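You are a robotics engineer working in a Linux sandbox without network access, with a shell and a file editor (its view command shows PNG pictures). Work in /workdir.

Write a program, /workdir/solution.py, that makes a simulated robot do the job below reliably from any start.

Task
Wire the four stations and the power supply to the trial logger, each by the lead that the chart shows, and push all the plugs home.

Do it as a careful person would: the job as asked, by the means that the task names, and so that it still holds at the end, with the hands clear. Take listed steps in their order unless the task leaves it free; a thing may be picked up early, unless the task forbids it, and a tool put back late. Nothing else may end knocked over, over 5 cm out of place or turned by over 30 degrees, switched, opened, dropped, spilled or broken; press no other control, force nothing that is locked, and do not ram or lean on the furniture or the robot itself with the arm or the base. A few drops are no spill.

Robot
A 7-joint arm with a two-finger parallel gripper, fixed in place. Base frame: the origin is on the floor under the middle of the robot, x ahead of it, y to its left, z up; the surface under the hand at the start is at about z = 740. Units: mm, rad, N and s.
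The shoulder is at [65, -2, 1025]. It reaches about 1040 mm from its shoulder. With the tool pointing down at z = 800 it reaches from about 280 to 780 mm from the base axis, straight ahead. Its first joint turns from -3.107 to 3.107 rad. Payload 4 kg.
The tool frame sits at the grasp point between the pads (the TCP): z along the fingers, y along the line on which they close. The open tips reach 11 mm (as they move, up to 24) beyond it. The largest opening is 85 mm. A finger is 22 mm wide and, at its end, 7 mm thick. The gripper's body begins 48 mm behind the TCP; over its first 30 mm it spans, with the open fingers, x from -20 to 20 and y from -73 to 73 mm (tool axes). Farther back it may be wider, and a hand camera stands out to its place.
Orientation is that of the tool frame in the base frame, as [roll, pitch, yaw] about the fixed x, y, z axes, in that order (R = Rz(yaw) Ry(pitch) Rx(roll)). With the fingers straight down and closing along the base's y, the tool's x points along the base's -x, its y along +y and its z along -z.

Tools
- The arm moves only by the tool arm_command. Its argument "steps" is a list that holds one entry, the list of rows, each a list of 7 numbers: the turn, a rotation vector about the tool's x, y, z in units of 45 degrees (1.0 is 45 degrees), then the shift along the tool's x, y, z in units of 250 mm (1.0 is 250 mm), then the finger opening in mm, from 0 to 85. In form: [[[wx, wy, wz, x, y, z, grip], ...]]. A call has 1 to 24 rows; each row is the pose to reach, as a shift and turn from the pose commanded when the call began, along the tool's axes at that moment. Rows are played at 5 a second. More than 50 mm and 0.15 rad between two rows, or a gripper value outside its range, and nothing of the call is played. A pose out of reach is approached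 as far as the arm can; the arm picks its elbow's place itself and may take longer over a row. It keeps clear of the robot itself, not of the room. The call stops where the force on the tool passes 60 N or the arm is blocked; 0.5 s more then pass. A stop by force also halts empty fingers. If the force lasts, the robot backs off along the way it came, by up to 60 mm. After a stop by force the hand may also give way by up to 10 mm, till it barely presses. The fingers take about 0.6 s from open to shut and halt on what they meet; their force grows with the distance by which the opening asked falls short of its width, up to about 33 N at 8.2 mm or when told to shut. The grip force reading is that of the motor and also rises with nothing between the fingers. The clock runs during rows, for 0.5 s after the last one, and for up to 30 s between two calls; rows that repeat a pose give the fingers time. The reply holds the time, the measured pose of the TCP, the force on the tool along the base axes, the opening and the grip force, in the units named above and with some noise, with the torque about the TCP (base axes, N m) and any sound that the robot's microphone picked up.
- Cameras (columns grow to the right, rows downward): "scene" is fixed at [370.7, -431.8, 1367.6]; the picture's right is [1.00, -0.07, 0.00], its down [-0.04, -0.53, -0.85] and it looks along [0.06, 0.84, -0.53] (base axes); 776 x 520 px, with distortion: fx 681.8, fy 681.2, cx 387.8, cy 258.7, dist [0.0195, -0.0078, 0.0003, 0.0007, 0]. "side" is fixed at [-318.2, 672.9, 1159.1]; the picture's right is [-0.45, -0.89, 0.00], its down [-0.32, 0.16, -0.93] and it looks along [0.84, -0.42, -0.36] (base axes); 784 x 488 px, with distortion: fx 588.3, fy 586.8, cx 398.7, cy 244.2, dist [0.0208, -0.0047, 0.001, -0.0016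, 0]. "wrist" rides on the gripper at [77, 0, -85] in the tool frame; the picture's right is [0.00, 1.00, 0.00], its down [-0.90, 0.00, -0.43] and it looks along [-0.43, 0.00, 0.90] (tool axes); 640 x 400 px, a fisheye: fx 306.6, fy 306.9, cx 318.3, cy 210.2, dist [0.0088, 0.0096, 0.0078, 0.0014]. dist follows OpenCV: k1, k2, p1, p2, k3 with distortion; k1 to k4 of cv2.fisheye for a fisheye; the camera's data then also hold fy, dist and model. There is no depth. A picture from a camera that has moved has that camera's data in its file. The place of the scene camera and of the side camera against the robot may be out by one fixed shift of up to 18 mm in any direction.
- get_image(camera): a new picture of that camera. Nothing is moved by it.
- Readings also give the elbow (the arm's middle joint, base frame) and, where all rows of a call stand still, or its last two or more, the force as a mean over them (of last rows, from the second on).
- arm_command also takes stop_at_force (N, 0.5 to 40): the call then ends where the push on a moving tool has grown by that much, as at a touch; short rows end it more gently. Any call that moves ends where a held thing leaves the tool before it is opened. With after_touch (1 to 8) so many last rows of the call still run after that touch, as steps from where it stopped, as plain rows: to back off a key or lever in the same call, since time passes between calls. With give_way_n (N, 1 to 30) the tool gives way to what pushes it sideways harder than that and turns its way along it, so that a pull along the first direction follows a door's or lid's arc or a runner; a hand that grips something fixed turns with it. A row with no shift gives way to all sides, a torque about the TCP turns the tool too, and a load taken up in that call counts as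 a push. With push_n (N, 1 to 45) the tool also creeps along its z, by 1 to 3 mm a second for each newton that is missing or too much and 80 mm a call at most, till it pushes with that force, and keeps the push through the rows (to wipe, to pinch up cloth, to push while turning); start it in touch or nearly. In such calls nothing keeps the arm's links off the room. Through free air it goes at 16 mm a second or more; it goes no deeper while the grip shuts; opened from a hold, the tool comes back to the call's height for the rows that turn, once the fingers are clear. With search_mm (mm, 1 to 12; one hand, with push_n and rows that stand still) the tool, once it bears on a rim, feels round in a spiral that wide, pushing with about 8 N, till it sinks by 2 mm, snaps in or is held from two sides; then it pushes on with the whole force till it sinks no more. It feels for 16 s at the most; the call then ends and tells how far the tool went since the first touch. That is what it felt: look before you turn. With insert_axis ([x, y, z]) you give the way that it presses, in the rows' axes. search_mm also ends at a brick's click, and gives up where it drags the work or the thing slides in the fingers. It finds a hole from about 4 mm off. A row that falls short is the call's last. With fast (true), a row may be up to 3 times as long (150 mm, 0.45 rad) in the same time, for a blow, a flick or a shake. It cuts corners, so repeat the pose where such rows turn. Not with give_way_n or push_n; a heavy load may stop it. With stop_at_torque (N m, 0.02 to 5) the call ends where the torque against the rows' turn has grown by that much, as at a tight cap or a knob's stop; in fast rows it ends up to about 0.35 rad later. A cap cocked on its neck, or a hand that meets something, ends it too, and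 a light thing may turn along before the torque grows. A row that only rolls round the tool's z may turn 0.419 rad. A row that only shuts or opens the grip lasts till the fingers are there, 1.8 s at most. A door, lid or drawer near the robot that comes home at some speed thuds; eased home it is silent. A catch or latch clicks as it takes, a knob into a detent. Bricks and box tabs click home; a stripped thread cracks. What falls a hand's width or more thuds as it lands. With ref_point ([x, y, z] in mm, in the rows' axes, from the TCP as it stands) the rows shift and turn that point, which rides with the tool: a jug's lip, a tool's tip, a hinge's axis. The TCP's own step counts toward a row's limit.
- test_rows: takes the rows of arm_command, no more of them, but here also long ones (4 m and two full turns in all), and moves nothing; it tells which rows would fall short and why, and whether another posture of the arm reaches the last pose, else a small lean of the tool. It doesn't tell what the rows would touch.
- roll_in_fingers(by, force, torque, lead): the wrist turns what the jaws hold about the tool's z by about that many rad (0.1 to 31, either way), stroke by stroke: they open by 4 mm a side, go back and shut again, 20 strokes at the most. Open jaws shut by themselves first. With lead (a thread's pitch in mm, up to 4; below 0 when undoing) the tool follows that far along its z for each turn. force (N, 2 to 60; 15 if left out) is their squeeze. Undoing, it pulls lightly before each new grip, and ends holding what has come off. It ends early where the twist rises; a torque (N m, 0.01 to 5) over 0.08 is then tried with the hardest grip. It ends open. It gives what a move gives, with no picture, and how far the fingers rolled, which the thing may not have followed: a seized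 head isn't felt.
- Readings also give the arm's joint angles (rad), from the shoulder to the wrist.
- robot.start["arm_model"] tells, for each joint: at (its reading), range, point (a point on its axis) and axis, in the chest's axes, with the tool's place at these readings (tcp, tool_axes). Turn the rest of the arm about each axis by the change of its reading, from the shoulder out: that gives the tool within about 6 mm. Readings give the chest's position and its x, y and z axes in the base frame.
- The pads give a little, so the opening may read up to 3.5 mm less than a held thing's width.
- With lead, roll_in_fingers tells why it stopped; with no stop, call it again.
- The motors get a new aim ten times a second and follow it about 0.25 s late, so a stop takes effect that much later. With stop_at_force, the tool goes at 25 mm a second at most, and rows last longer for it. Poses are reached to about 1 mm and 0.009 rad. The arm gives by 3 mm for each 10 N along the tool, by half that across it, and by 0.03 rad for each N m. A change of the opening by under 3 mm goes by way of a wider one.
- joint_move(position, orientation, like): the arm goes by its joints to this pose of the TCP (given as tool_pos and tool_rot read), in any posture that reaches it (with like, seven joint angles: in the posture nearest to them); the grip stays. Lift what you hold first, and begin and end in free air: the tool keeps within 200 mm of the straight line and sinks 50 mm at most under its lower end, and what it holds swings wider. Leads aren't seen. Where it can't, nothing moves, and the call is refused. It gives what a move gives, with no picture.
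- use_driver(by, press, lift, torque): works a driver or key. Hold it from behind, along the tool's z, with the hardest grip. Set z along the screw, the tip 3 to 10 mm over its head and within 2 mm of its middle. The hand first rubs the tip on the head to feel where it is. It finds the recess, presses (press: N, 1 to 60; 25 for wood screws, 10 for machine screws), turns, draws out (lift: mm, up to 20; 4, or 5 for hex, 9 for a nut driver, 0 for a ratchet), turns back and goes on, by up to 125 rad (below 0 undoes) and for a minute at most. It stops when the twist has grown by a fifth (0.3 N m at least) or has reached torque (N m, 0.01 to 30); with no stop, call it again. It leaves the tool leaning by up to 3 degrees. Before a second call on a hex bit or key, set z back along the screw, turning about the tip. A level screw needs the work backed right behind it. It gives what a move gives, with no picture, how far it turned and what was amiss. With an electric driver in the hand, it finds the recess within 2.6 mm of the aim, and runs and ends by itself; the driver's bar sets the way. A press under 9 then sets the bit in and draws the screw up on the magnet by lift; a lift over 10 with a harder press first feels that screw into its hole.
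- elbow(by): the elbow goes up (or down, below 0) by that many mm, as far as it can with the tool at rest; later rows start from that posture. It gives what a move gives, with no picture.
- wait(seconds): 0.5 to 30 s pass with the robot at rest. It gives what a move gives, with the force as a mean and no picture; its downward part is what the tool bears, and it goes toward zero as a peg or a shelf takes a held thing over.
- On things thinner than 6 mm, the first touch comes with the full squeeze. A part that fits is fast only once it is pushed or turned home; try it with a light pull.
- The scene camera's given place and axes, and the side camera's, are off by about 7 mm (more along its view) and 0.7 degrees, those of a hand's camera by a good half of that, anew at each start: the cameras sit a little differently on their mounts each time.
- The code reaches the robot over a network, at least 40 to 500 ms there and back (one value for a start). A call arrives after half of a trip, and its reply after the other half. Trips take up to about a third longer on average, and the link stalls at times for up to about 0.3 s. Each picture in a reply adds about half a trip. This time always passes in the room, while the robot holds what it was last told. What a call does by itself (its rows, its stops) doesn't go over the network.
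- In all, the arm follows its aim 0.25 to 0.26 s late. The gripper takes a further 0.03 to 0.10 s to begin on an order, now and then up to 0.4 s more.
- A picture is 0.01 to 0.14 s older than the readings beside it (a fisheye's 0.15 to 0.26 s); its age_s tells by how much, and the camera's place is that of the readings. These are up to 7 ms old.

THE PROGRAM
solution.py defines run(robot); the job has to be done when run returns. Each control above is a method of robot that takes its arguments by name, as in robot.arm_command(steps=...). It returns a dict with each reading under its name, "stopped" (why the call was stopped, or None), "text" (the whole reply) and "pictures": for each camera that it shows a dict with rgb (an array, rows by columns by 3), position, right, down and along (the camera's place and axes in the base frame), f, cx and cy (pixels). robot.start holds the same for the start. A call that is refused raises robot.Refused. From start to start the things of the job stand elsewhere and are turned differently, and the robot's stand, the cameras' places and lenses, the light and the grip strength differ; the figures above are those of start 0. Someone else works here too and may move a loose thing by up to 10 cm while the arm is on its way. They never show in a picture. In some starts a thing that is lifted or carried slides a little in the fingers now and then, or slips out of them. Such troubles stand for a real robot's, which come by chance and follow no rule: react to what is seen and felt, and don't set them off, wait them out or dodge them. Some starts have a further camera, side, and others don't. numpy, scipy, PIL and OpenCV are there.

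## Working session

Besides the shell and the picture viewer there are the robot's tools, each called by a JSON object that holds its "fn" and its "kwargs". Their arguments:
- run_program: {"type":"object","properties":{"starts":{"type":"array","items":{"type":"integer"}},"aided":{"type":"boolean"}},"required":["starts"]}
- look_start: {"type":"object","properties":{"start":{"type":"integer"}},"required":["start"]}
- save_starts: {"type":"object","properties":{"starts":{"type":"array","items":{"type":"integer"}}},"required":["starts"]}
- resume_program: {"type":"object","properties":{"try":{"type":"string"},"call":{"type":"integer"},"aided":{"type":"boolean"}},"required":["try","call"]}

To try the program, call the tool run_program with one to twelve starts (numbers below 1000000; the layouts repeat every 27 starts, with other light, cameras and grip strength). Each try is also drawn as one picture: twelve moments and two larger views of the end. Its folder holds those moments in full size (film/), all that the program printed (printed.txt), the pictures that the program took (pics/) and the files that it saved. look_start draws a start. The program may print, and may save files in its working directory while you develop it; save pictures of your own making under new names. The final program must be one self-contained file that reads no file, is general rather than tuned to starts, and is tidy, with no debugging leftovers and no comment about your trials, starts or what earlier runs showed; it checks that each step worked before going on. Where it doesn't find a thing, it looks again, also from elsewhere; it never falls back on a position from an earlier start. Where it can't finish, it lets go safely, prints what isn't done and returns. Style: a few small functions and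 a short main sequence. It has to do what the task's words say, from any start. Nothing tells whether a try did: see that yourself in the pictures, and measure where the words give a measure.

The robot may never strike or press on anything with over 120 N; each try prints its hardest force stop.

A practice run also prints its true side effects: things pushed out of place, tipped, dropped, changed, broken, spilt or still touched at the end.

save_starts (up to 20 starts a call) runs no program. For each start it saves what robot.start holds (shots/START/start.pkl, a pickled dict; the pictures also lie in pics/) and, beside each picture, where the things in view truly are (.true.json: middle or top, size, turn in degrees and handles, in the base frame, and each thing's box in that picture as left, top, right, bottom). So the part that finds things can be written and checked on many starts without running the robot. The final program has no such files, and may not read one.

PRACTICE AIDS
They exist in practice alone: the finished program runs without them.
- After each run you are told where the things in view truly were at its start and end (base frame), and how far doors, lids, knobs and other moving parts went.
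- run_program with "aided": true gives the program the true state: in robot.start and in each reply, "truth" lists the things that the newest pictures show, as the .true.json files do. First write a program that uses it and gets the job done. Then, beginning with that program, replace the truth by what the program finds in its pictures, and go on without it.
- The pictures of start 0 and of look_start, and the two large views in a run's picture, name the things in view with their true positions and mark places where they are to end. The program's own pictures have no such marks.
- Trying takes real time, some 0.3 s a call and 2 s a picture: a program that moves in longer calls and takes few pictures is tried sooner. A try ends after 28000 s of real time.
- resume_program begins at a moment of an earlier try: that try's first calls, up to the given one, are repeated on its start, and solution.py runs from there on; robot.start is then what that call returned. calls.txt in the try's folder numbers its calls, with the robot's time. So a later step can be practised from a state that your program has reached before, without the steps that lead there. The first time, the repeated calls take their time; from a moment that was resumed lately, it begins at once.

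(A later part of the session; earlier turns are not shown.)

{"fn": "run_program", "kwargs": {"starts": [298,300,302,303,304,308,309,310,311,315,321,323]}}

```text
start 298: the program ran to its end; ended at 797 s after 309 calls; force stops 0; side effects: none; picture: runs/020_start298/film.png
truly, at the start (base frame, mm): red lead middle [226.0, 508.0, 743.0]; red plug middle [327.0, 391.0, 747.0], turned -136.0 degrees; red plug middle [354.0, 408.0, 747.0], turned -134.0 degrees; yellow lead middle [227.0, 642.0, 742.0]; yellow plug middle [304.0, 503.0, 747.0], turned -145.0 degrees; yellow plug middle [333.0, 523.0, 747.0], turned -145.0 degrees; green lead middle [220.0, 445.0, 743.0]; green plug middle [301.0, 306.0, 747.0], turned -145.0 degrees; green plug middle [327.0, 331.0, 747.0], turned -136.0 degrees; blue lead middle [548.0, 95.0, 742.0]; blue plug middle [421.0, 173.0, 746.0], turned 51.0 degrees; blue plug middle [444.0, 201.0, 746.0], turned 51.0 degrees; white lead middle [526.0, 199.0, 742.0]; white plug middle [387.0, 250.0, 747.0], turned 63.0 degrees; white plug middle [403.0, 282.0, 747.0], turned 63.0 degrees
truly, at the end (base frame, mm): red lead middle [217.0, 444.0, 755.0]; red plug middle [385.0, 428.0, 780.0], turned -45.0 degrees; red plug middle [274.0, 634.0, 780.0], turned -45.0 degrees; yellow lead middle [259.0, 394.0, 758.0]; yellow plug middle [414.0, 400.0, 780.0], turned -45.0 degrees; yellow plug middle [344.0, 564.0, 780.0], turned -45.0 degrees; green lead middle [424.0, 295.0, 768.0]; green plug middle [631.0, 277.0, 780.0], turned -45.0 degrees; green plug middle [442.0, 371.0, 780.0], turned -45.0 degrees; blue lead middle [500.0, 166.0, 755.0]; blue plug middle [463.0, 335.0, 780.0], turned -44.0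 degrees; blue plug middle [694.0, 199.0, 780.0], turned -46.0 degrees; white lead middle [561.0, 129.0, 757.0]; white plug middle [491.0, 307.0, 780.0], turned -44.0 degrees; white plug middle [765.0, 129.0, 780.0], turned -45.0 degrees; wiring chart middle [602.0, 686.0, 873.0], turned -54.0 degrees
All ten plugs are home.

start 300: the program ran to its end; ended at 879 s after 301 calls; force stops 0; side effects: none; picture: runs/020_start300/film.png
truly, at the start (base frame, mm): red lead middle [335.0, 449.0, 753.0]; red plug middle [418.0, 313.0, 747.0], turned 145.0 degrees; red plug middle [446.0, 338.0, 747.0], turned 157.0 degrees; yellow lead middle [246.0, 539.0, 743.0]; yellow plug middle [359.0, 466.0, 747.0], turned -106.0 degrees; yellow plug middle [408.0, 472.0, 747.0], turned -119.0 degrees; green lead middle [307.0, 356.0, 742.0]; green plug middle [381.0, 214.0, 747.0], turned -147.0 degrees; green plug middle [409.0, 236.0, 747.0], turned -147.0 degrees; blue lead middle [628.0, -27.0, 742.0]; blue plug middle [537.0, 91.0, 746.0], turned 31.0 degrees; blue plug middle [568.0, 109.0, 746.0], turned 31.0 degrees; white lead middle [613.0, 114.0, 742.0]; white plug middle [476.0, 170.0, 747.0], turned 60.0 degrees; white plug middle [494.0, 201.0, 747.0], turned 60.0 degrees
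truly, at the end (base frame, mm): red lead middle [310.0, 393.0, 760.0]; red plug middle [344.0, 563.0, 780.0], turned 140.0 degrees; red plug middle [456.0, 357.0, 780.0], turned -45.0 degrees; yellow lead middle [322.0, 334.0, 757.0]; yellow plug middle [484.0, 329.0, 780.0], turned -45.0 degrees; yellow plug middle [415.0, 493.0, 780.0], turned -45.0 degrees; green lead middle [522.0, 134.0, 757.0]; green plug middle [701.0, 206.0, 780.0], turned -45.0 degrees; green plug middle [513.0, 300.0, 780.0], turned -45.0 degrees; blue lead middle [571.0, 93.0, 759.0]; blue plug middle [533.0, 263.0, 781.0], turned -44.0 degrees; blue plug middle [763.0, 128.0, 780.0], turned -46.0 degrees; white lead middle [633.0, 51.0, 755.0]; white plug middle [562.0, 236.0, 780.0], turned -44.0 degrees; white plug middle [835.0, 58.0, 780.0], turned -46.0 degrees; wiring chart middle [670.0, 551.0, 873.0], turned -45.0 degrees
All ten plugs are home.

start 302: the program ran to its end; ended at 667 s after 269 calls; force stops 0; side effects: none; picture: runs/020_start302/film.png
truly, at the start (base frame, mm): red lead middle [370.0, 466.0, 742.0]; red plug middle [455.0, 331.0, 747.0], turned -141.0 degrees; red plug middle [483.0, 353.0, 747.0], turned -141.0 degrees; yellow lead middle [349.0, 606.0, 742.0]; yellow plug middle [424.0, 465.0, 747.0], turned -145.0 degrees; yellow plug middle [453.0, 486.0, 747.0], turned -145.0 degrees; green lead middle [321.0, 418.0, 742.0]; green plug middle [394.0, 276.0, 747.0], turned -146.0 degrees; green plug middle [424.0, 296.0, 747.0], turned -146.0 degrees; blue lead middle [604.0, 61.0, 744.0]; blue plug middle [487.0, 163.0, 746.0], turned 48.0 degrees; blue plug middle [519.0, 171.0, 746.0], turned 52.0 degrees; white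 lead middle [591.0, 125.0, 742.0]; white plug middle [509.0, 249.0, 747.0], turned 26.0 degrees; white plug middle [543.0, 264.0, 747.0], turned 29.0 degrees
truly, at the end (base frame, mm): red lead middle [336.0, 422.0, 757.0]; red plug middle [380.0, 599.0, 780.0], turned -45.0 degrees; red plug middle [491.0, 392.0, 780.0], turned -45.0 degrees; yellow lead middle [365.0, 359.0, 756.0]; yellow plug middle [520.0, 364.0, 780.0], turned -45.0 degrees; yellow plug middle [450.0, 528.0, 780.0], turned -45.0 degrees; green lead middle [558.0, 170.0, 758.0]; green plug middle [737.0, 242.0, 780.0], turned -45.0 degrees; green plug middle [548.0, 336.0, 780.0], turned -45.0 degrees; blue lead middle [607.0, 129.0, 758.0]; blue plug middle [569.0, 299.0, 780.0], turned -43.0 degrees; blue plug middle [800.0, 164.0, 780.0], turned -45.0 degrees; white lead middle [663.0, 92.0, 756.0]; white plug middle [597.0, 272.0, 780.0], turned -45.0 degrees; white plug middle [871.0, 93.0, 780.0], turned -45.0 degrees; wiring chart middle [782.0, 602.0, 873.0], turned -46.0 degrees
All ten plugs are home.

start 303: the program ran to its end; ended at 883 s after 335 calls; force stops 0; side effects: none; picture: runs/020_start303/film.png
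truly, at the start (base frame, mm): red lead middle [388.0, 362.0, 742.0]; red plug middle [488.0, 242.0, 747.0], turned -140.0 degrees; red plug middle [516.0, 265.0, 747.0], turned -140.0 degrees; yellow lead middle [308.0, 513.0, 742.0]; yellow plug middle [411.0, 392.0, 747.0], turned -133.0 degrees; yellow plug middle [436.0, 418.0, 747.0], turned -133.0 degrees; green lead middle [259.0, 339.0, 742.0]; green plug middle [378.0, 233.0, 747.0], turned -125.0 degrees; green plug middle [399.0, 262.0, 747.0], turned -125.0 degrees; blue lead middle [594.0, 72.0, 742.0]; blue plug middle [469.0, 139.0, 746.0], turned 69.0 degrees; blue plug middle [482.0, 173.0, 746.0], turned 69.0 degrees; white lead middle [699.0, 41.0, 742.0]; white plug middle [583.0, 134.0, 747.0], turned 44.0 degrees; white plug middle [608.0, 159.0, 747.0], turned 44.0 degrees
truly, at the end (base frame, mm): red lead middle [332.0, 329.0, 757.0]; red plug middle [491.0, 322.0, 780.0], turned -45.0 degrees; red plug middle [380.0, 528.0, 780.0], turned -45.0 degrees; yellow lead middle [361.0, 297.0, 757.0]; yellow plug middle [520.0, 293.0, 780.0], turned -45.0 degrees; yellow plug middle [451.0, 457.0, 780.0], turned -45.0 degrees; green lead middle [558.0, 98.0, 759.0]; green plug middle [737.0, 171.0, 780.0], turned -45.0 degrees; green plug middle [548.0, 265.0, 780.0], turned -45.0 degrees; blue lead middle [642.0, 89.0, 767.0]; blue plug middle [570.0, 227.0, 780.0], turned -39.0 degrees; blue plug middle [800.0, 93.0, 780.0], turned -46.0 degrees; white lead middle [667.0, 20.0, 754.0]; white plug middle [597.0, 200.0, 780.0], turned -45.0 degrees; white plug middle [871.0, 22.0, 780.0], turned -45.0 degrees; two-way radio middle [506.0, 930.0, 832.0], turned -35.0 degrees
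All ten plugs are home.

start 304: the program ran to its end; ended at 792 s after 293 calls; force stops 0; side effects: none; picture: runs/020_start304/film.png
truly, at the start (base frame, mm): red lead middle [395.0, 323.0, 742.0]; red plug middle [504.0, 207.0, 747.0], turned -130.0 degrees; red plug middle [528.0, 235.0, 747.0], turned -130.0 degrees; yellow lead middle [519.0, 398.0, 742.0]; yellow plug middle [626.0, 379.0, 747.0], turned -147.0 degrees; yellow plug middle [656.0, 399.0, 747.0], turned -147.0 degrees; green lead middle [304.0, 288.0, 742.0]; green plug middle [421.0, 180.0, 747.0], turned -126.0 degrees; green plug middle [442.0, 209.0, 747.0], turned -126.0 degrees; blue lead middle [690.0, -42.0, 743.0]; blue plug middle [555.0, 37.0, 746.0], turned 56.0 degrees; blue plug middle [586.0, 51.0, 746.0], turned 57.0 degrees; white lead middle [680.0, 24.0, 743.0]; white plug middle [581.0, 139.0, 747.0], turned 37.0 degrees; white plug middle [613.0, 152.0, 747.0], turned 36.0 degrees
truly, at the end (base frame, mm): red lead middle [366.0, 294.0, 756.0]; red plug middle [527.0, 286.0, 780.0], turned -45.0 degrees; red plug middle [415.0, 493.0, 780.0], turned -45.0 degrees; yellow lead middle [472.0, 245.0, 760.0]; yellow plug middle [555.0, 258.0, 780.0], turned -45.0 degrees; yellow plug middle [486.0, 422.0, 780.0], turned -45.0 degrees; green lead middle [591.0, 65.0, 760.0]; green plug middle [772.0, 136.0, 780.0], turned -45.0 degrees; green plug middle [583.0, 230.0, 780.0], turned -45.0 degrees; blue lead middle [692.0, 63.0, 768.0]; blue plug middle [835.0, 58.0, 780.0], turned -46.0 degrees; blue plug middle [606.0, 191.0, 780.0], turned -36.0 degrees; white lead middle [725.0, 17.0, 757.0]; white plug middle [906.0, -13.0, 780.0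], turned -47.0 degrees; white plug middle [633.0, 166.0, 780.0], turned -45.0 degrees; wiring chart middle [810.0, 503.0, 873.0], turned -44.0 degrees
All ten plugs are home.

start 308: the program ran to its end; ended at 970 s after 384 calls; force stops 0; side effects: none; picture: runs/020_start308/film.png
truly, at the start (base frame, mm): red lead middle [303.0, 349.0, 752.0]; red plug middle [414.0, 238.0, 747.0], turned -153.0 degrees; red plug middle [443.0, 270.0, 747.0], turned -145.0 degrees; yellow lead middle [222.0, 510.0, 742.0]; yellow plug middle [340.0, 404.0, 747.0], turned -125.0 degrees; yellow plug middle [361.0, 433.0, 747.0], turned -125.0 degrees; green lead middle [247.0, 340.0, 743.0]; green plug middle [333.0, 205.0, 747.0], turned -138.0 degrees; green plug middle [358.0, 229.0, 747.0], turned -135.0 degrees; blue lead middle [635.0, 6.0, 743.0]; blue plug middle [492.0, 45.0, 746.0], turned 68.0 degrees; blue plug middle [505.0, 74.0, 746.0], turned 62.0 degrees; white lead middle [671.0, 44.0, 743.0]; white plug middle [540.0, 110.0, 747.0], turned 58.0 degrees; white plug middle [556.0, 142.0, 747.0], turned 54.0 degrees
truly, at the end (base frame, mm): red lead middle [358.0, 331.0, 763.0]; red plug middle [421.0, 322.0, 780.0], turned 135.0 degrees; red plug middle [309.0, 528.0, 780.0], turned -154.0 degrees; yellow lead middle [289.0, 314.0, 767.0]; yellow plug middle [449.0, 293.0, 780.0], turned 39.0 degrees; yellow plug middle [380.0, 457.0, 780.0], turned 134.0 degrees; green lead middle [461.0, 137.0, 759.0]; green plug middle [666.0, 171.0, 780.0], turned -45.0 degrees; green plug middle [477.0, 265.0, 780.0], turned -45.0 degrees; blue lead middle [541.0, 53.0, 755.0]; blue plug middle [499.0, 226.0, 779.0], turned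 -36.0 degrees; blue plug middle [729.0, 93.0, 780.0], turned -45.0 degrees; white lead middle [590.0, 21.0, 756.0]; white plug middle [527.0, 201.0, 779.0], turned -45.0 degrees; white plug middle [800.0, 22.0, 780.0], turned -46.0 degrees; wiring chart middle [656.0, 529.0, 873.0], turned -55.0 degrees
All ten plugs are home.

start 309: the program ran to its end; ended at 750 s after 271 calls; force stops 0; side effects: none; picture: runs/020_start309/film.png
truly, at the start (base frame, mm): red lead middle [337.0, 435.0, 743.0]; red plug middle [418.0, 299.0, 747.0], turned -143.0 degrees; red plug middle [447.0, 320.0, 747.0], turned -143.0 degrees; yellow lead middle [237.0, 573.0, 742.0]; yellow plug middle [340.0, 451.0, 747.0], turned -133.0 degrees; yellow plug middle [365.0, 478.0, 747.0], turned -133.0 degrees; green lead middle [277.0, 413.0, 742.0]; green plug middle [333.0, 264.0, 747.0], turned -153.0 degrees; green plug middle [365.0, 280.0, 747.0], turned -153.0 degrees; blue lead middle [592.0, 27.0, 742.0]; blue plug middle [493.0, 138.0, 746.0], turned 35.0 degrees; blue plug middle [522.0, 158.0, 746.0], turned 35.0 degrees; white lead middle [584.0, 135.0, 742.0]; white plug middle [478.0, 242.0, 747.0], turned 24.0 degrees; white plug middle [511.0, 257.0, 747.0], turned 24.0 degrees
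truly, at the end (base frame, mm): red lead middle [345.0, 421.0, 769.0]; red plug middle [420.0, 393.0, 780.0], turned -46.0 degrees; red plug middle [309.0, 599.0, 780.0], turned -45.0 degrees; yellow lead middle [300.0, 443.0, 756.0]; yellow plug middle [449.0, 364.0, 780.0], turned -45.0 degrees; yellow plug middle [380.0, 528.0, 780.0], turned -45.0 degrees; green lead middle [487.0, 169.0, 760.0]; green plug middle [666.0, 242.0, 780.0], turned -45.0 degrees; green plug middle [477.0, 336.0, 780.0], turned -45.0 degrees; blue lead middle [536.0, 129.0, 757.0]; blue plug middle [498.0, 298.0, 780.0], turned -42.0 degrees; blue plug middle [728.0, 163.0, 780.0], turned -46.0 degrees; white lead middle [596.0, 87.0, 758.0]; white plug middle [526.0, 271.0, 780.0], turned -43.0 degrees; white plug middle [800.0, 93.0, 780.0], turned -46.0 degrees; wiring chart middle [602.0, 596.0, 873.0], turned -51.0 degrees
All ten plugs are home.

start 310: the program ran to its end; ended at 790 s after 287 calls; force stops 0; side effects: none; picture: runs/020_start310/film.png
truly, at the start (base frame, mm): red lead middle [327.0, 491.0, 742.0]; red plug middle [426.0, 371.0, 747.0], turned -141.0 degrees; red plug middle [454.0, 393.0, 747.0], turned -141.0 degrees; yellow lead middle [309.0, 647.0, 742.0]; yellow plug middle [372.0, 508.0, 747.0], turned -161.0 degrees; yellow plug middle [406.0, 520.0, 747.0], turned -161.0 degrees; green lead middle [263.0, 400.0, 742.0]; green plug middle [383.0, 296.0, 747.0], turned -124.0 degrees; green plug middle [403.0, 326.0, 747.0], turned -124.0 degrees; blue lead middle [578.0, 99.0, 742.0]; blue plug middle [468.0, 201.0, 746.0], turned 41.0 degrees; blue plug middle [497.0, 222.0, 746.0], turned 41.0 degrees; white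 lead middle [644.0, 125.0, 742.0]; white plug middle [548.0, 239.0, 747.0], turned 35.0 degrees; white plug middle [578.0, 258.0, 747.0], turned 29.0 degrees
truly, at the end (base frame, mm): red lead middle [302.0, 459.0, 756.0]; red plug middle [344.0, 634.0, 780.0], turned -45.0 degrees; red plug middle [456.0, 428.0, 780.0], turned -45.0 degrees; yellow lead middle [337.0, 385.0, 756.0]; yellow plug middle [484.0, 399.0, 780.0], turned -45.0 degrees; yellow plug middle [415.0, 563.0, 780.0], turned -45.0 degrees; green lead middle [523.0, 204.0, 758.0]; green plug middle [701.0, 277.0, 780.0], turned -45.0 degrees; green plug middle [513.0, 371.0, 780.0], turned -44.0 degrees; blue lead middle [571.0, 165.0, 757.0]; blue plug middle [533.0, 334.0, 780.0], turned -42.0 degrees; blue plug middle [764.0, 199.0, 781.0], turned -46.0 degrees; white lead middle [626.0, 127.0, 757.0]; white plug middle [562.0, 307.0, 780.0], turned -45.0 degrees; white plug middle [835.0, 128.0, 780.0], turned -46.0 degrees; wiring chart middle [697.0, 673.0, 873.0], turned -60.0 degrees
All ten plugs are home.

start 311: the program ran to its end; ended at 781 s after 278 calls; force stops 0; side effects: none; picture: runs/020_start311/film.png
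truly, at the start (base frame, mm): red lead middle [292.0, 418.0, 744.0]; red plug middle [418.0, 301.0, 747.0], turned -134.0 degrees; red plug middle [413.0, 348.0, 747.0], turned -138.0 degrees; yellow lead middle [250.0, 533.0, 742.0]; yellow plug middle [369.0, 431.0, 747.0], turned -121.0 degrees; yellow plug middle [391.0, 458.0, 747.0], turned -121.0 degrees; green lead middle [279.0, 372.0, 742.0]; green plug middle [364.0, 237.0, 747.0], turned -141.0 degrees; green plug middle [392.0, 260.0, 747.0], turned -141.0 degrees; blue lead middle [540.0, 81.0, 743.0]; blue plug middle [415.0, 171.0, 746.0], turned 49.0 degrees; blue plug middle [448.0, 191.0, 746.0], turned 45.0 degrees; white lead middle [632.0, 58.0, 743.0]; white plug middle [545.0, 167.0, 747.0], turned 28.0 degrees; white plug middle [564.0, 198.0, 747.0], turned 33.0 degrees
truly, at the end (base frame, mm): red lead middle [297.0, 383.0, 756.0]; red plug middle [344.0, 564.0, 780.0], turned -45.0 degrees; red plug middle [456.0, 357.0, 780.0], turned -45.0 degrees; yellow lead middle [330.0, 323.0, 756.0]; yellow plug middle [484.0, 329.0, 780.0], turned -45.0 degrees; yellow plug middle [415.0, 493.0, 780.0], turned -45.0 degrees; green lead middle [523.0, 133.0, 758.0]; green plug middle [701.0, 206.0, 780.0], turned -45.0 degrees; green plug middle [513.0, 301.0, 780.0], turned -45.0 degrees; blue lead middle [588.0, 109.0, 762.0]; blue plug middle [763.0, 128.0, 780.0], turned -47.0 degrees; blue plug middle [534.0, 263.0, 780.0], turned -41.0 degrees; white lead middle [626.0, 56.0, 757.0]; white plug middle [561.0, 236.0, 780.0], turned -44.0 degrees; white plug middle [835.0, 58.0, 780.0], turned -46.0 degrees; wiring chart middle [721.0, 587.0, 873.0], turned -49.0 degrees
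All ten plugs are home.

start 315: the program ran to its end; ended at 731 s after 265 calls; force stops 0; side effects: none; picture: runs/020_start315/film.png
truly, at the start (base frame, mm): red lead middle [227.0, 502.0, 742.0]; red plug middle [330.0, 381.0, 747.0], turned -133.0 degrees; red plug middle [355.0, 408.0, 747.0], turned -133.0 degrees; yellow lead middle [242.0, 592.0, 742.0]; yellow plug middle [352.0, 477.0, 747.0], turned -129.0 degrees; yellow plug middle [375.0, 505.0, 747.0], turned -129.0 degrees; green lead middle [192.0, 425.0, 742.0]; green plug middle [294.0, 304.0, 747.0], turned -133.0 degrees; green plug middle [319.0, 330.0, 747.0], turned -133.0 degrees; blue lead middle [546.0, 85.0, 742.0]; blue plug middle [426.0, 174.0, 746.0], turned 46.0 degrees; blue plug middle [451.0, 200.0, 746.0], turned 46.0 degrees; white lead middle [557.0, 194.0, 742.0]; white plug middle [443.0, 290.0, 747.0], turned 43.0 degrees; white plug middle [470.0, 315.0, 747.0], turned 43.0 degrees
truly, at the end (base frame, mm): red lead middle [251.0, 410.0, 756.0]; red plug middle [421.0, 392.0, 780.0], turned -45.0 degrees; red plug middle [309.0, 599.0, 780.0], turned -45.0 degrees; yellow lead middle [295.0, 357.0, 757.0]; yellow plug middle [449.0, 364.0, 780.0], turned -45.0 degrees; yellow plug middle [380.0, 528.0, 780.0], turned -45.0 degrees; green lead middle [487.0, 169.0, 758.0]; green plug middle [666.0, 242.0, 780.0], turned -45.0 degrees; green plug middle [477.0, 336.0, 780.0], turned -45.0 degrees; blue lead middle [546.0, 144.0, 756.0]; blue plug middle [727.0, 164.0, 780.0], turned -50.0 degrees; blue plug middle [498.0, 299.0, 780.0], turned -43.0 degrees; white lead middle [596.0, 90.0, 758.0]; white plug middle [526.0, 272.0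, 779.0], turned -45.0 degrees; white plug middle [799.0, 92.0, 781.0], turned -45.0 degrees; wiring chart middle [604.0, 645.0, 873.0], turned -52.0 degrees
All ten plugs are home.

start 321: the program ran to its end; ended at 634 s after 250 calls; force stops 0; side effects: none; picture: runs/020_start321/film.png
truly, at the start (base frame, mm): red lead middle [301.0, 423.0, 742.0]; red plug middle [408.0, 305.0, 747.0], turned -131.0 degrees; red plug middle [432.0, 333.0, 747.0], turned -131.0 degrees; yellow lead middle [278.0, 556.0, 742.0]; yellow plug middle [388.0, 441.0, 747.0], turned -130.0 degrees; yellow plug middle [411.0, 469.0, 747.0], turned -130.0 degrees; green lead middle [241.0, 345.0, 742.0]; green plug middle [362.0, 242.0, 747.0], turned -124.0 degrees; green plug middle [382.0, 272.0, 747.0], turned -124.0 degrees; blue lead middle [658.0, 47.0, 742.0]; blue plug middle [514.0, 85.0, 746.0], turned 68.0 degrees; blue plug middle [527.0, 118.0, 746.0], turned 68.0 degrees; white lead middle [494.0, 90.0, 742.0]; white plug middle [449.0, 228.0, 747.0], turned 11.0 degrees; white plug middle [485.0, 235.0, 747.0], turned 11.0 degrees
truly, at the end (base frame, mm): red lead middle [300.0, 386.0, 757.0]; red plug middle [344.0, 563.0, 780.0], turned -45.0 degrees; red plug middle [456.0, 357.0, 780.0], turned -45.0 degrees; yellow lead middle [330.0, 323.0, 756.0]; yellow plug middle [484.0, 329.0, 780.0], turned -45.0 degrees; yellow plug middle [415.0, 493.0, 780.0], turned -45.0 degrees; green lead middle [523.0, 133.0, 758.0]; green plug middle [701.0, 206.0, 780.0], turned -45.0 degrees; green plug middle [513.0, 300.0, 780.0], turned -45.0 degrees; blue lead middle [654.0, 150.0, 757.0]; blue plug middle [764.0, 127.0, 781.0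], turned -45.0 degrees; blue plug middle [534.0, 264.0, 780.0], turned -44.0 degrees; white lead middle [623.0, 53.0, 761.0]; white plug middle [561.0, 235.0, 780.0], turned -44.0 degrees; white plug middle [835.0, 57.0, 780.0], turned -45.0 degrees; two-way radio middle [470.0, 965.0, 832.0], turned -35.0 degrees
All ten plugs are home.

start 323: the program ran to its end; ended at 702 s after 270 calls; force stops 0; side effects: none; picture: runs/020_start323/film.png
truly, at the start (base frame, mm): red lead middle [322.0, 485.0, 742.0]; red plug middle [422.0, 361.0, 747.0], turned -135.0 degrees; red plug middle [447.0, 387.0, 747.0], turned -135.0 degrees; yellow lead middle [354.0, 593.0, 742.0]; yellow plug middle [431.0, 454.0, 747.0], turned -144.0 degrees; yellow plug middle [461.0, 475.0, 747.0], turned -144.0 degrees; green lead middle [369.0, 372.0, 742.0]; green plug middle [480.0, 273.0, 747.0], turned -143.0 degrees; green plug middle [508.0, 295.0, 747.0], turned -143.0 degrees; blue lead middle [632.0, 30.0, 742.0]; blue plug middle [527.0, 134.0, 746.0], turned 38.0 degrees; blue plug middle [555.0, 157.0, 746.0], turned 38.0 degrees; white lead middle [691.0, 114.0, 742.0]; white plug middle [581.0, 214.0, 747.0], turned 41.0 degrees; white plug middle [608.0, 238.0, 747.0], turned 41.0 degrees
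truly, at the end (base frame, mm): red lead middle [328.0, 400.0, 758.0]; red plug middle [491.0, 392.0, 780.0], turned -45.0 degrees; red plug middle [380.0, 599.0, 780.0], turned -45.0 degrees; yellow lead middle [360.0, 370.0, 757.0]; yellow plug middle [520.0, 364.0, 780.0], turned -45.0 degrees; yellow plug middle [450.0, 528.0, 780.0], turned -45.0 degrees; green lead middle [574.0, 163.0, 757.0]; green plug middle [737.0, 242.0, 780.0], turned -45.0 degrees; green plug middle [548.0, 336.0, 780.0], turned -45.0 degrees; blue lead middle [605.0, 129.0, 758.0]; blue plug middle [569.0, 299.0, 780.0], turned -43.0 degrees; blue plug middle [800.0, 163.0, 779.0], turned -45.0 degrees; white lead middle [661.0, 92.0, 757.0]; white plug middle [597.0, 271.0, 781.0], turned -45.0 degrees; white plug middle [871.0, 93.0, 780.0], turned -45.0 degrees; wiring chart middle [794.0, 545.0, 873.0], turned -55.0 degrees
All ten plugs are home.
```

```bash
cd /workdir && ls && cat mk.sh && python3 sm.py runs/020* 2>&1 | head -150
```

```text
__pycache__
ba0.pkl
ba0.py
ba1.py
dbg.py
dev.py
ed.py
geo.py
hdr.py
kin.py
lg.pkl
lg.py
mk.sh
mont.py
o1.py
o2.py
pics
pk.py
res.py
runs
shots
sm.py
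solution.py
src
src_v1
src_v2
st.py
start0
t1.py
t10.py
t11.py
t12.py
t13.py
t14.py
t2.py
t3.py
t4.py
t5.py
t6.py
t7.py
t8.py
t9.py
t_logger.py
view
x1.py
x2.py
x3.py
x4.py
x5.py
xlib.py
#!/bin/bash
cd /workdir; (for f in "$@"; do cat $f; done) > solution.py; python3 -m py_compile solution.py && wc -l solution.py
== 020_start298 wl[15,7] bl[15,7] 
   158s wP #19(35,-96,-162,0.86) G10,0 L79 => white brought into the open wP bR[8,-13] gF[15,7] gl[15,7] rT[15,-7] 
   535s rl #38(-13,-60,83,0.82) G15,0 L13 => red lead is caught on something 
   568s rl #41(-18,-70,86,0.84) G15,0 => red brought into the open rl yl[15,-7] yR[15,13] 
    => All tens are home. 797s
== 020_start300 wP[15,-7] 
   118s bR #16(173,-116,142,0.82) G2,0 L79 => blue brought into the open wl[15,7] gF[15,-7] 
   334s bR #26(208,-54,134,0.84) G2,0 L43 => blue brought into the open bR[15,-7] 
   437s bl #33(190,-78,137,0.72) G2,0 L43 => blue brought into the open gl[15,13] bl[15,-7] rT[15,-7] rl[15,-13] yl yR[22,-7] 
    => All tens are home. 878s
== 020_start302 wP[8,0] wl[15,-7] bl[15,7] bR gF[15,-7] gl[15,7] rT[15,-7] rl[15,-7] yl[15,-7] 
   556s yR #41(-148,72,71,0.82) G2,0 L43 => yellow brought into the open yR[15,-7] OUT POWER -4.22879 #46 
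    => All tens are home. 666s
== 020_start303 wP[15,-7] wl[15,-7] bl[15,7] bR[15,-7] gF[15,-7] rl[8,0] 
   413s gl #32(-112,-92,167,0.77) G2,0 L43 => green brought into the open 
   470s rT #36(-32,-28,5,0.89) G2,0 L85 => red brought into the open 
   533s gl #40(-134,-115,164,0.86) G8,0 L33 => green brought into the open rT[15,7] gl[15,-7] yl[15,-7] 
   748s yR #53(-160,67,76,0.83) G2,0 L43 => yellow brought into the open yR[15,-7] OUT FORCE -6.67444 #60 OUT DATA -6.179630 #61 
    => All tens are home. 882s
== 020_start304 wP[15,-7] wl[15,-7] 
   178s bl #19(19,-157,-176,0.72) G2,0 L43 => blue brought into the open bl[15,-7] bR[15,7] gF[15,-7] gl[15,-7] rT[15,-13] rl[15,7] yR[2,-7] 
   655s yl #48(-86,112,33,0.81) G2,0 L33 => yellow brought into the open yl[15,7] 
    => All tens are home. 791s
== 020_start308 wP[15,-7] bR[8,-7] bl[15,-7] wl[15,7] gF[15,-7] 
   358s rl #29(80,-202,-33,0.5) G2,0 L37 => red brought into the open 
   426s gl #33(4,-41,146,0.79) G8,-19 => green brought into the open gl rT[15,7] 
   568s rl #43(-173,12,73,0.88) G15,-7 => red did not go into CH 1 rl[15,7] 
   689s yl #49(-210,14,25,0.74) G10,0 L96 => yellow brought into the open yR[15,-13] 
   817s yl #56(-137,-17,3,0.76) G15,0 => yellow lead is caught on something 
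   864s yl #60(-101,-23,15,0.5) G2,0 L187 => fingers did not get down beside the lead yl 
    => All tens are home. 969s
== 020_start309 wP[15,13] wl[15,-13] bl bR[15,-7] gF[8,0] rl[15,-7] rT[8,-19] 
   424s gl #34(31,-60,120,0.9) G2,0 L103 => green brought into the open gl[15,-7] yR[8,-7] 
   594s yl #44(-124,-52,-5,0.77) G2,0 L49 => yellow brought into the open yl[15,7] 
    => All tens are home. 749s
== 020_start310 wP[15,-7] wl[15,-7] bl[15,-7] 
   225s bR #22(39,-56,-37,0.57) => will try again: there is no room to take hold of the blue lead 
   249s bR #26(32,-48,136,0.57) G2,0 L61 => blue brought into the open bR[15,-7] gF[15,-7] gl[15,7] rT[15,-7] rl[8,-19] yl[15,-7] 
   652s yR #48(-157,66,71,0.85) G2,0 L43 => yellow brought into the open yR[15,7] 
    => All tens are home. 789s
== 020_start311 wP[15,-7] wl[8,0] 
   172s bl #20(22,-164,-176,0.86) G15,-7 => fingers did not get down beside the lead bl[15,-7] bR[15,7] gF[15,-7] 
   402s gl #32(12,-41,116,0.9) G2,0 L49 => green brought into the open gl[15,-7] rT[15,-7] rl[15,-7] yl[15,-7] 
   650s yR #48(-158,76,76,0.84) G2,0 L43 => yellow brought into the open yR[15,7] 
    => All tens are home. 780s
== 020_start315 wl[8,0] bR[15,7] bl 
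   233s wP #22(8,-26,180,0.81) G2,0 L109 => white brought into the open wP[15,7] gF[15,-7] gl[15,7] rT[15,7] rl[15,-7] yl[15,-7] yR[15,7] OUT FORCE -6.73909 #47 OUT DATA -4.745187 #48 
    => All tens are home. 729s
== 020_start321 wP[15,-7] bl[15,-7] bR wl[15,7] gF[8,0] gl[15,7] rT[15,-7] rl[15,-7] yl[15,-7] 
   523s yR #40(-150,75,72,0.84) G2,0 L43 => yellow brought into the open yR[15,-7] 
    => All tens are home. 633s
== 020_start323 wP[15,7] bl[15,7] bR[15,7] wl[8,0] gF[15,-7] gl[15,7] rT[15,7] rl[15,7] yl[15,-7] 
   541s yR #41(-143,61,73,0.88) G10,0 L49 => yellow brought into the open yR[15,-7] OUT POWER -4.79939 #46 OUT FORCE -6.19619 #48 OUT DATA -7.744596 #49 OUT DATA -6.731210 #50 OUT CH 1 -6.736207 #51 
    => the in READER does not look home OUT FORCE -6.20776 #56 OUT DATA -7.740157 #57 OUT DATA -6.228172 #58 
    G15 0 L4 => All tens are home. 700s
```

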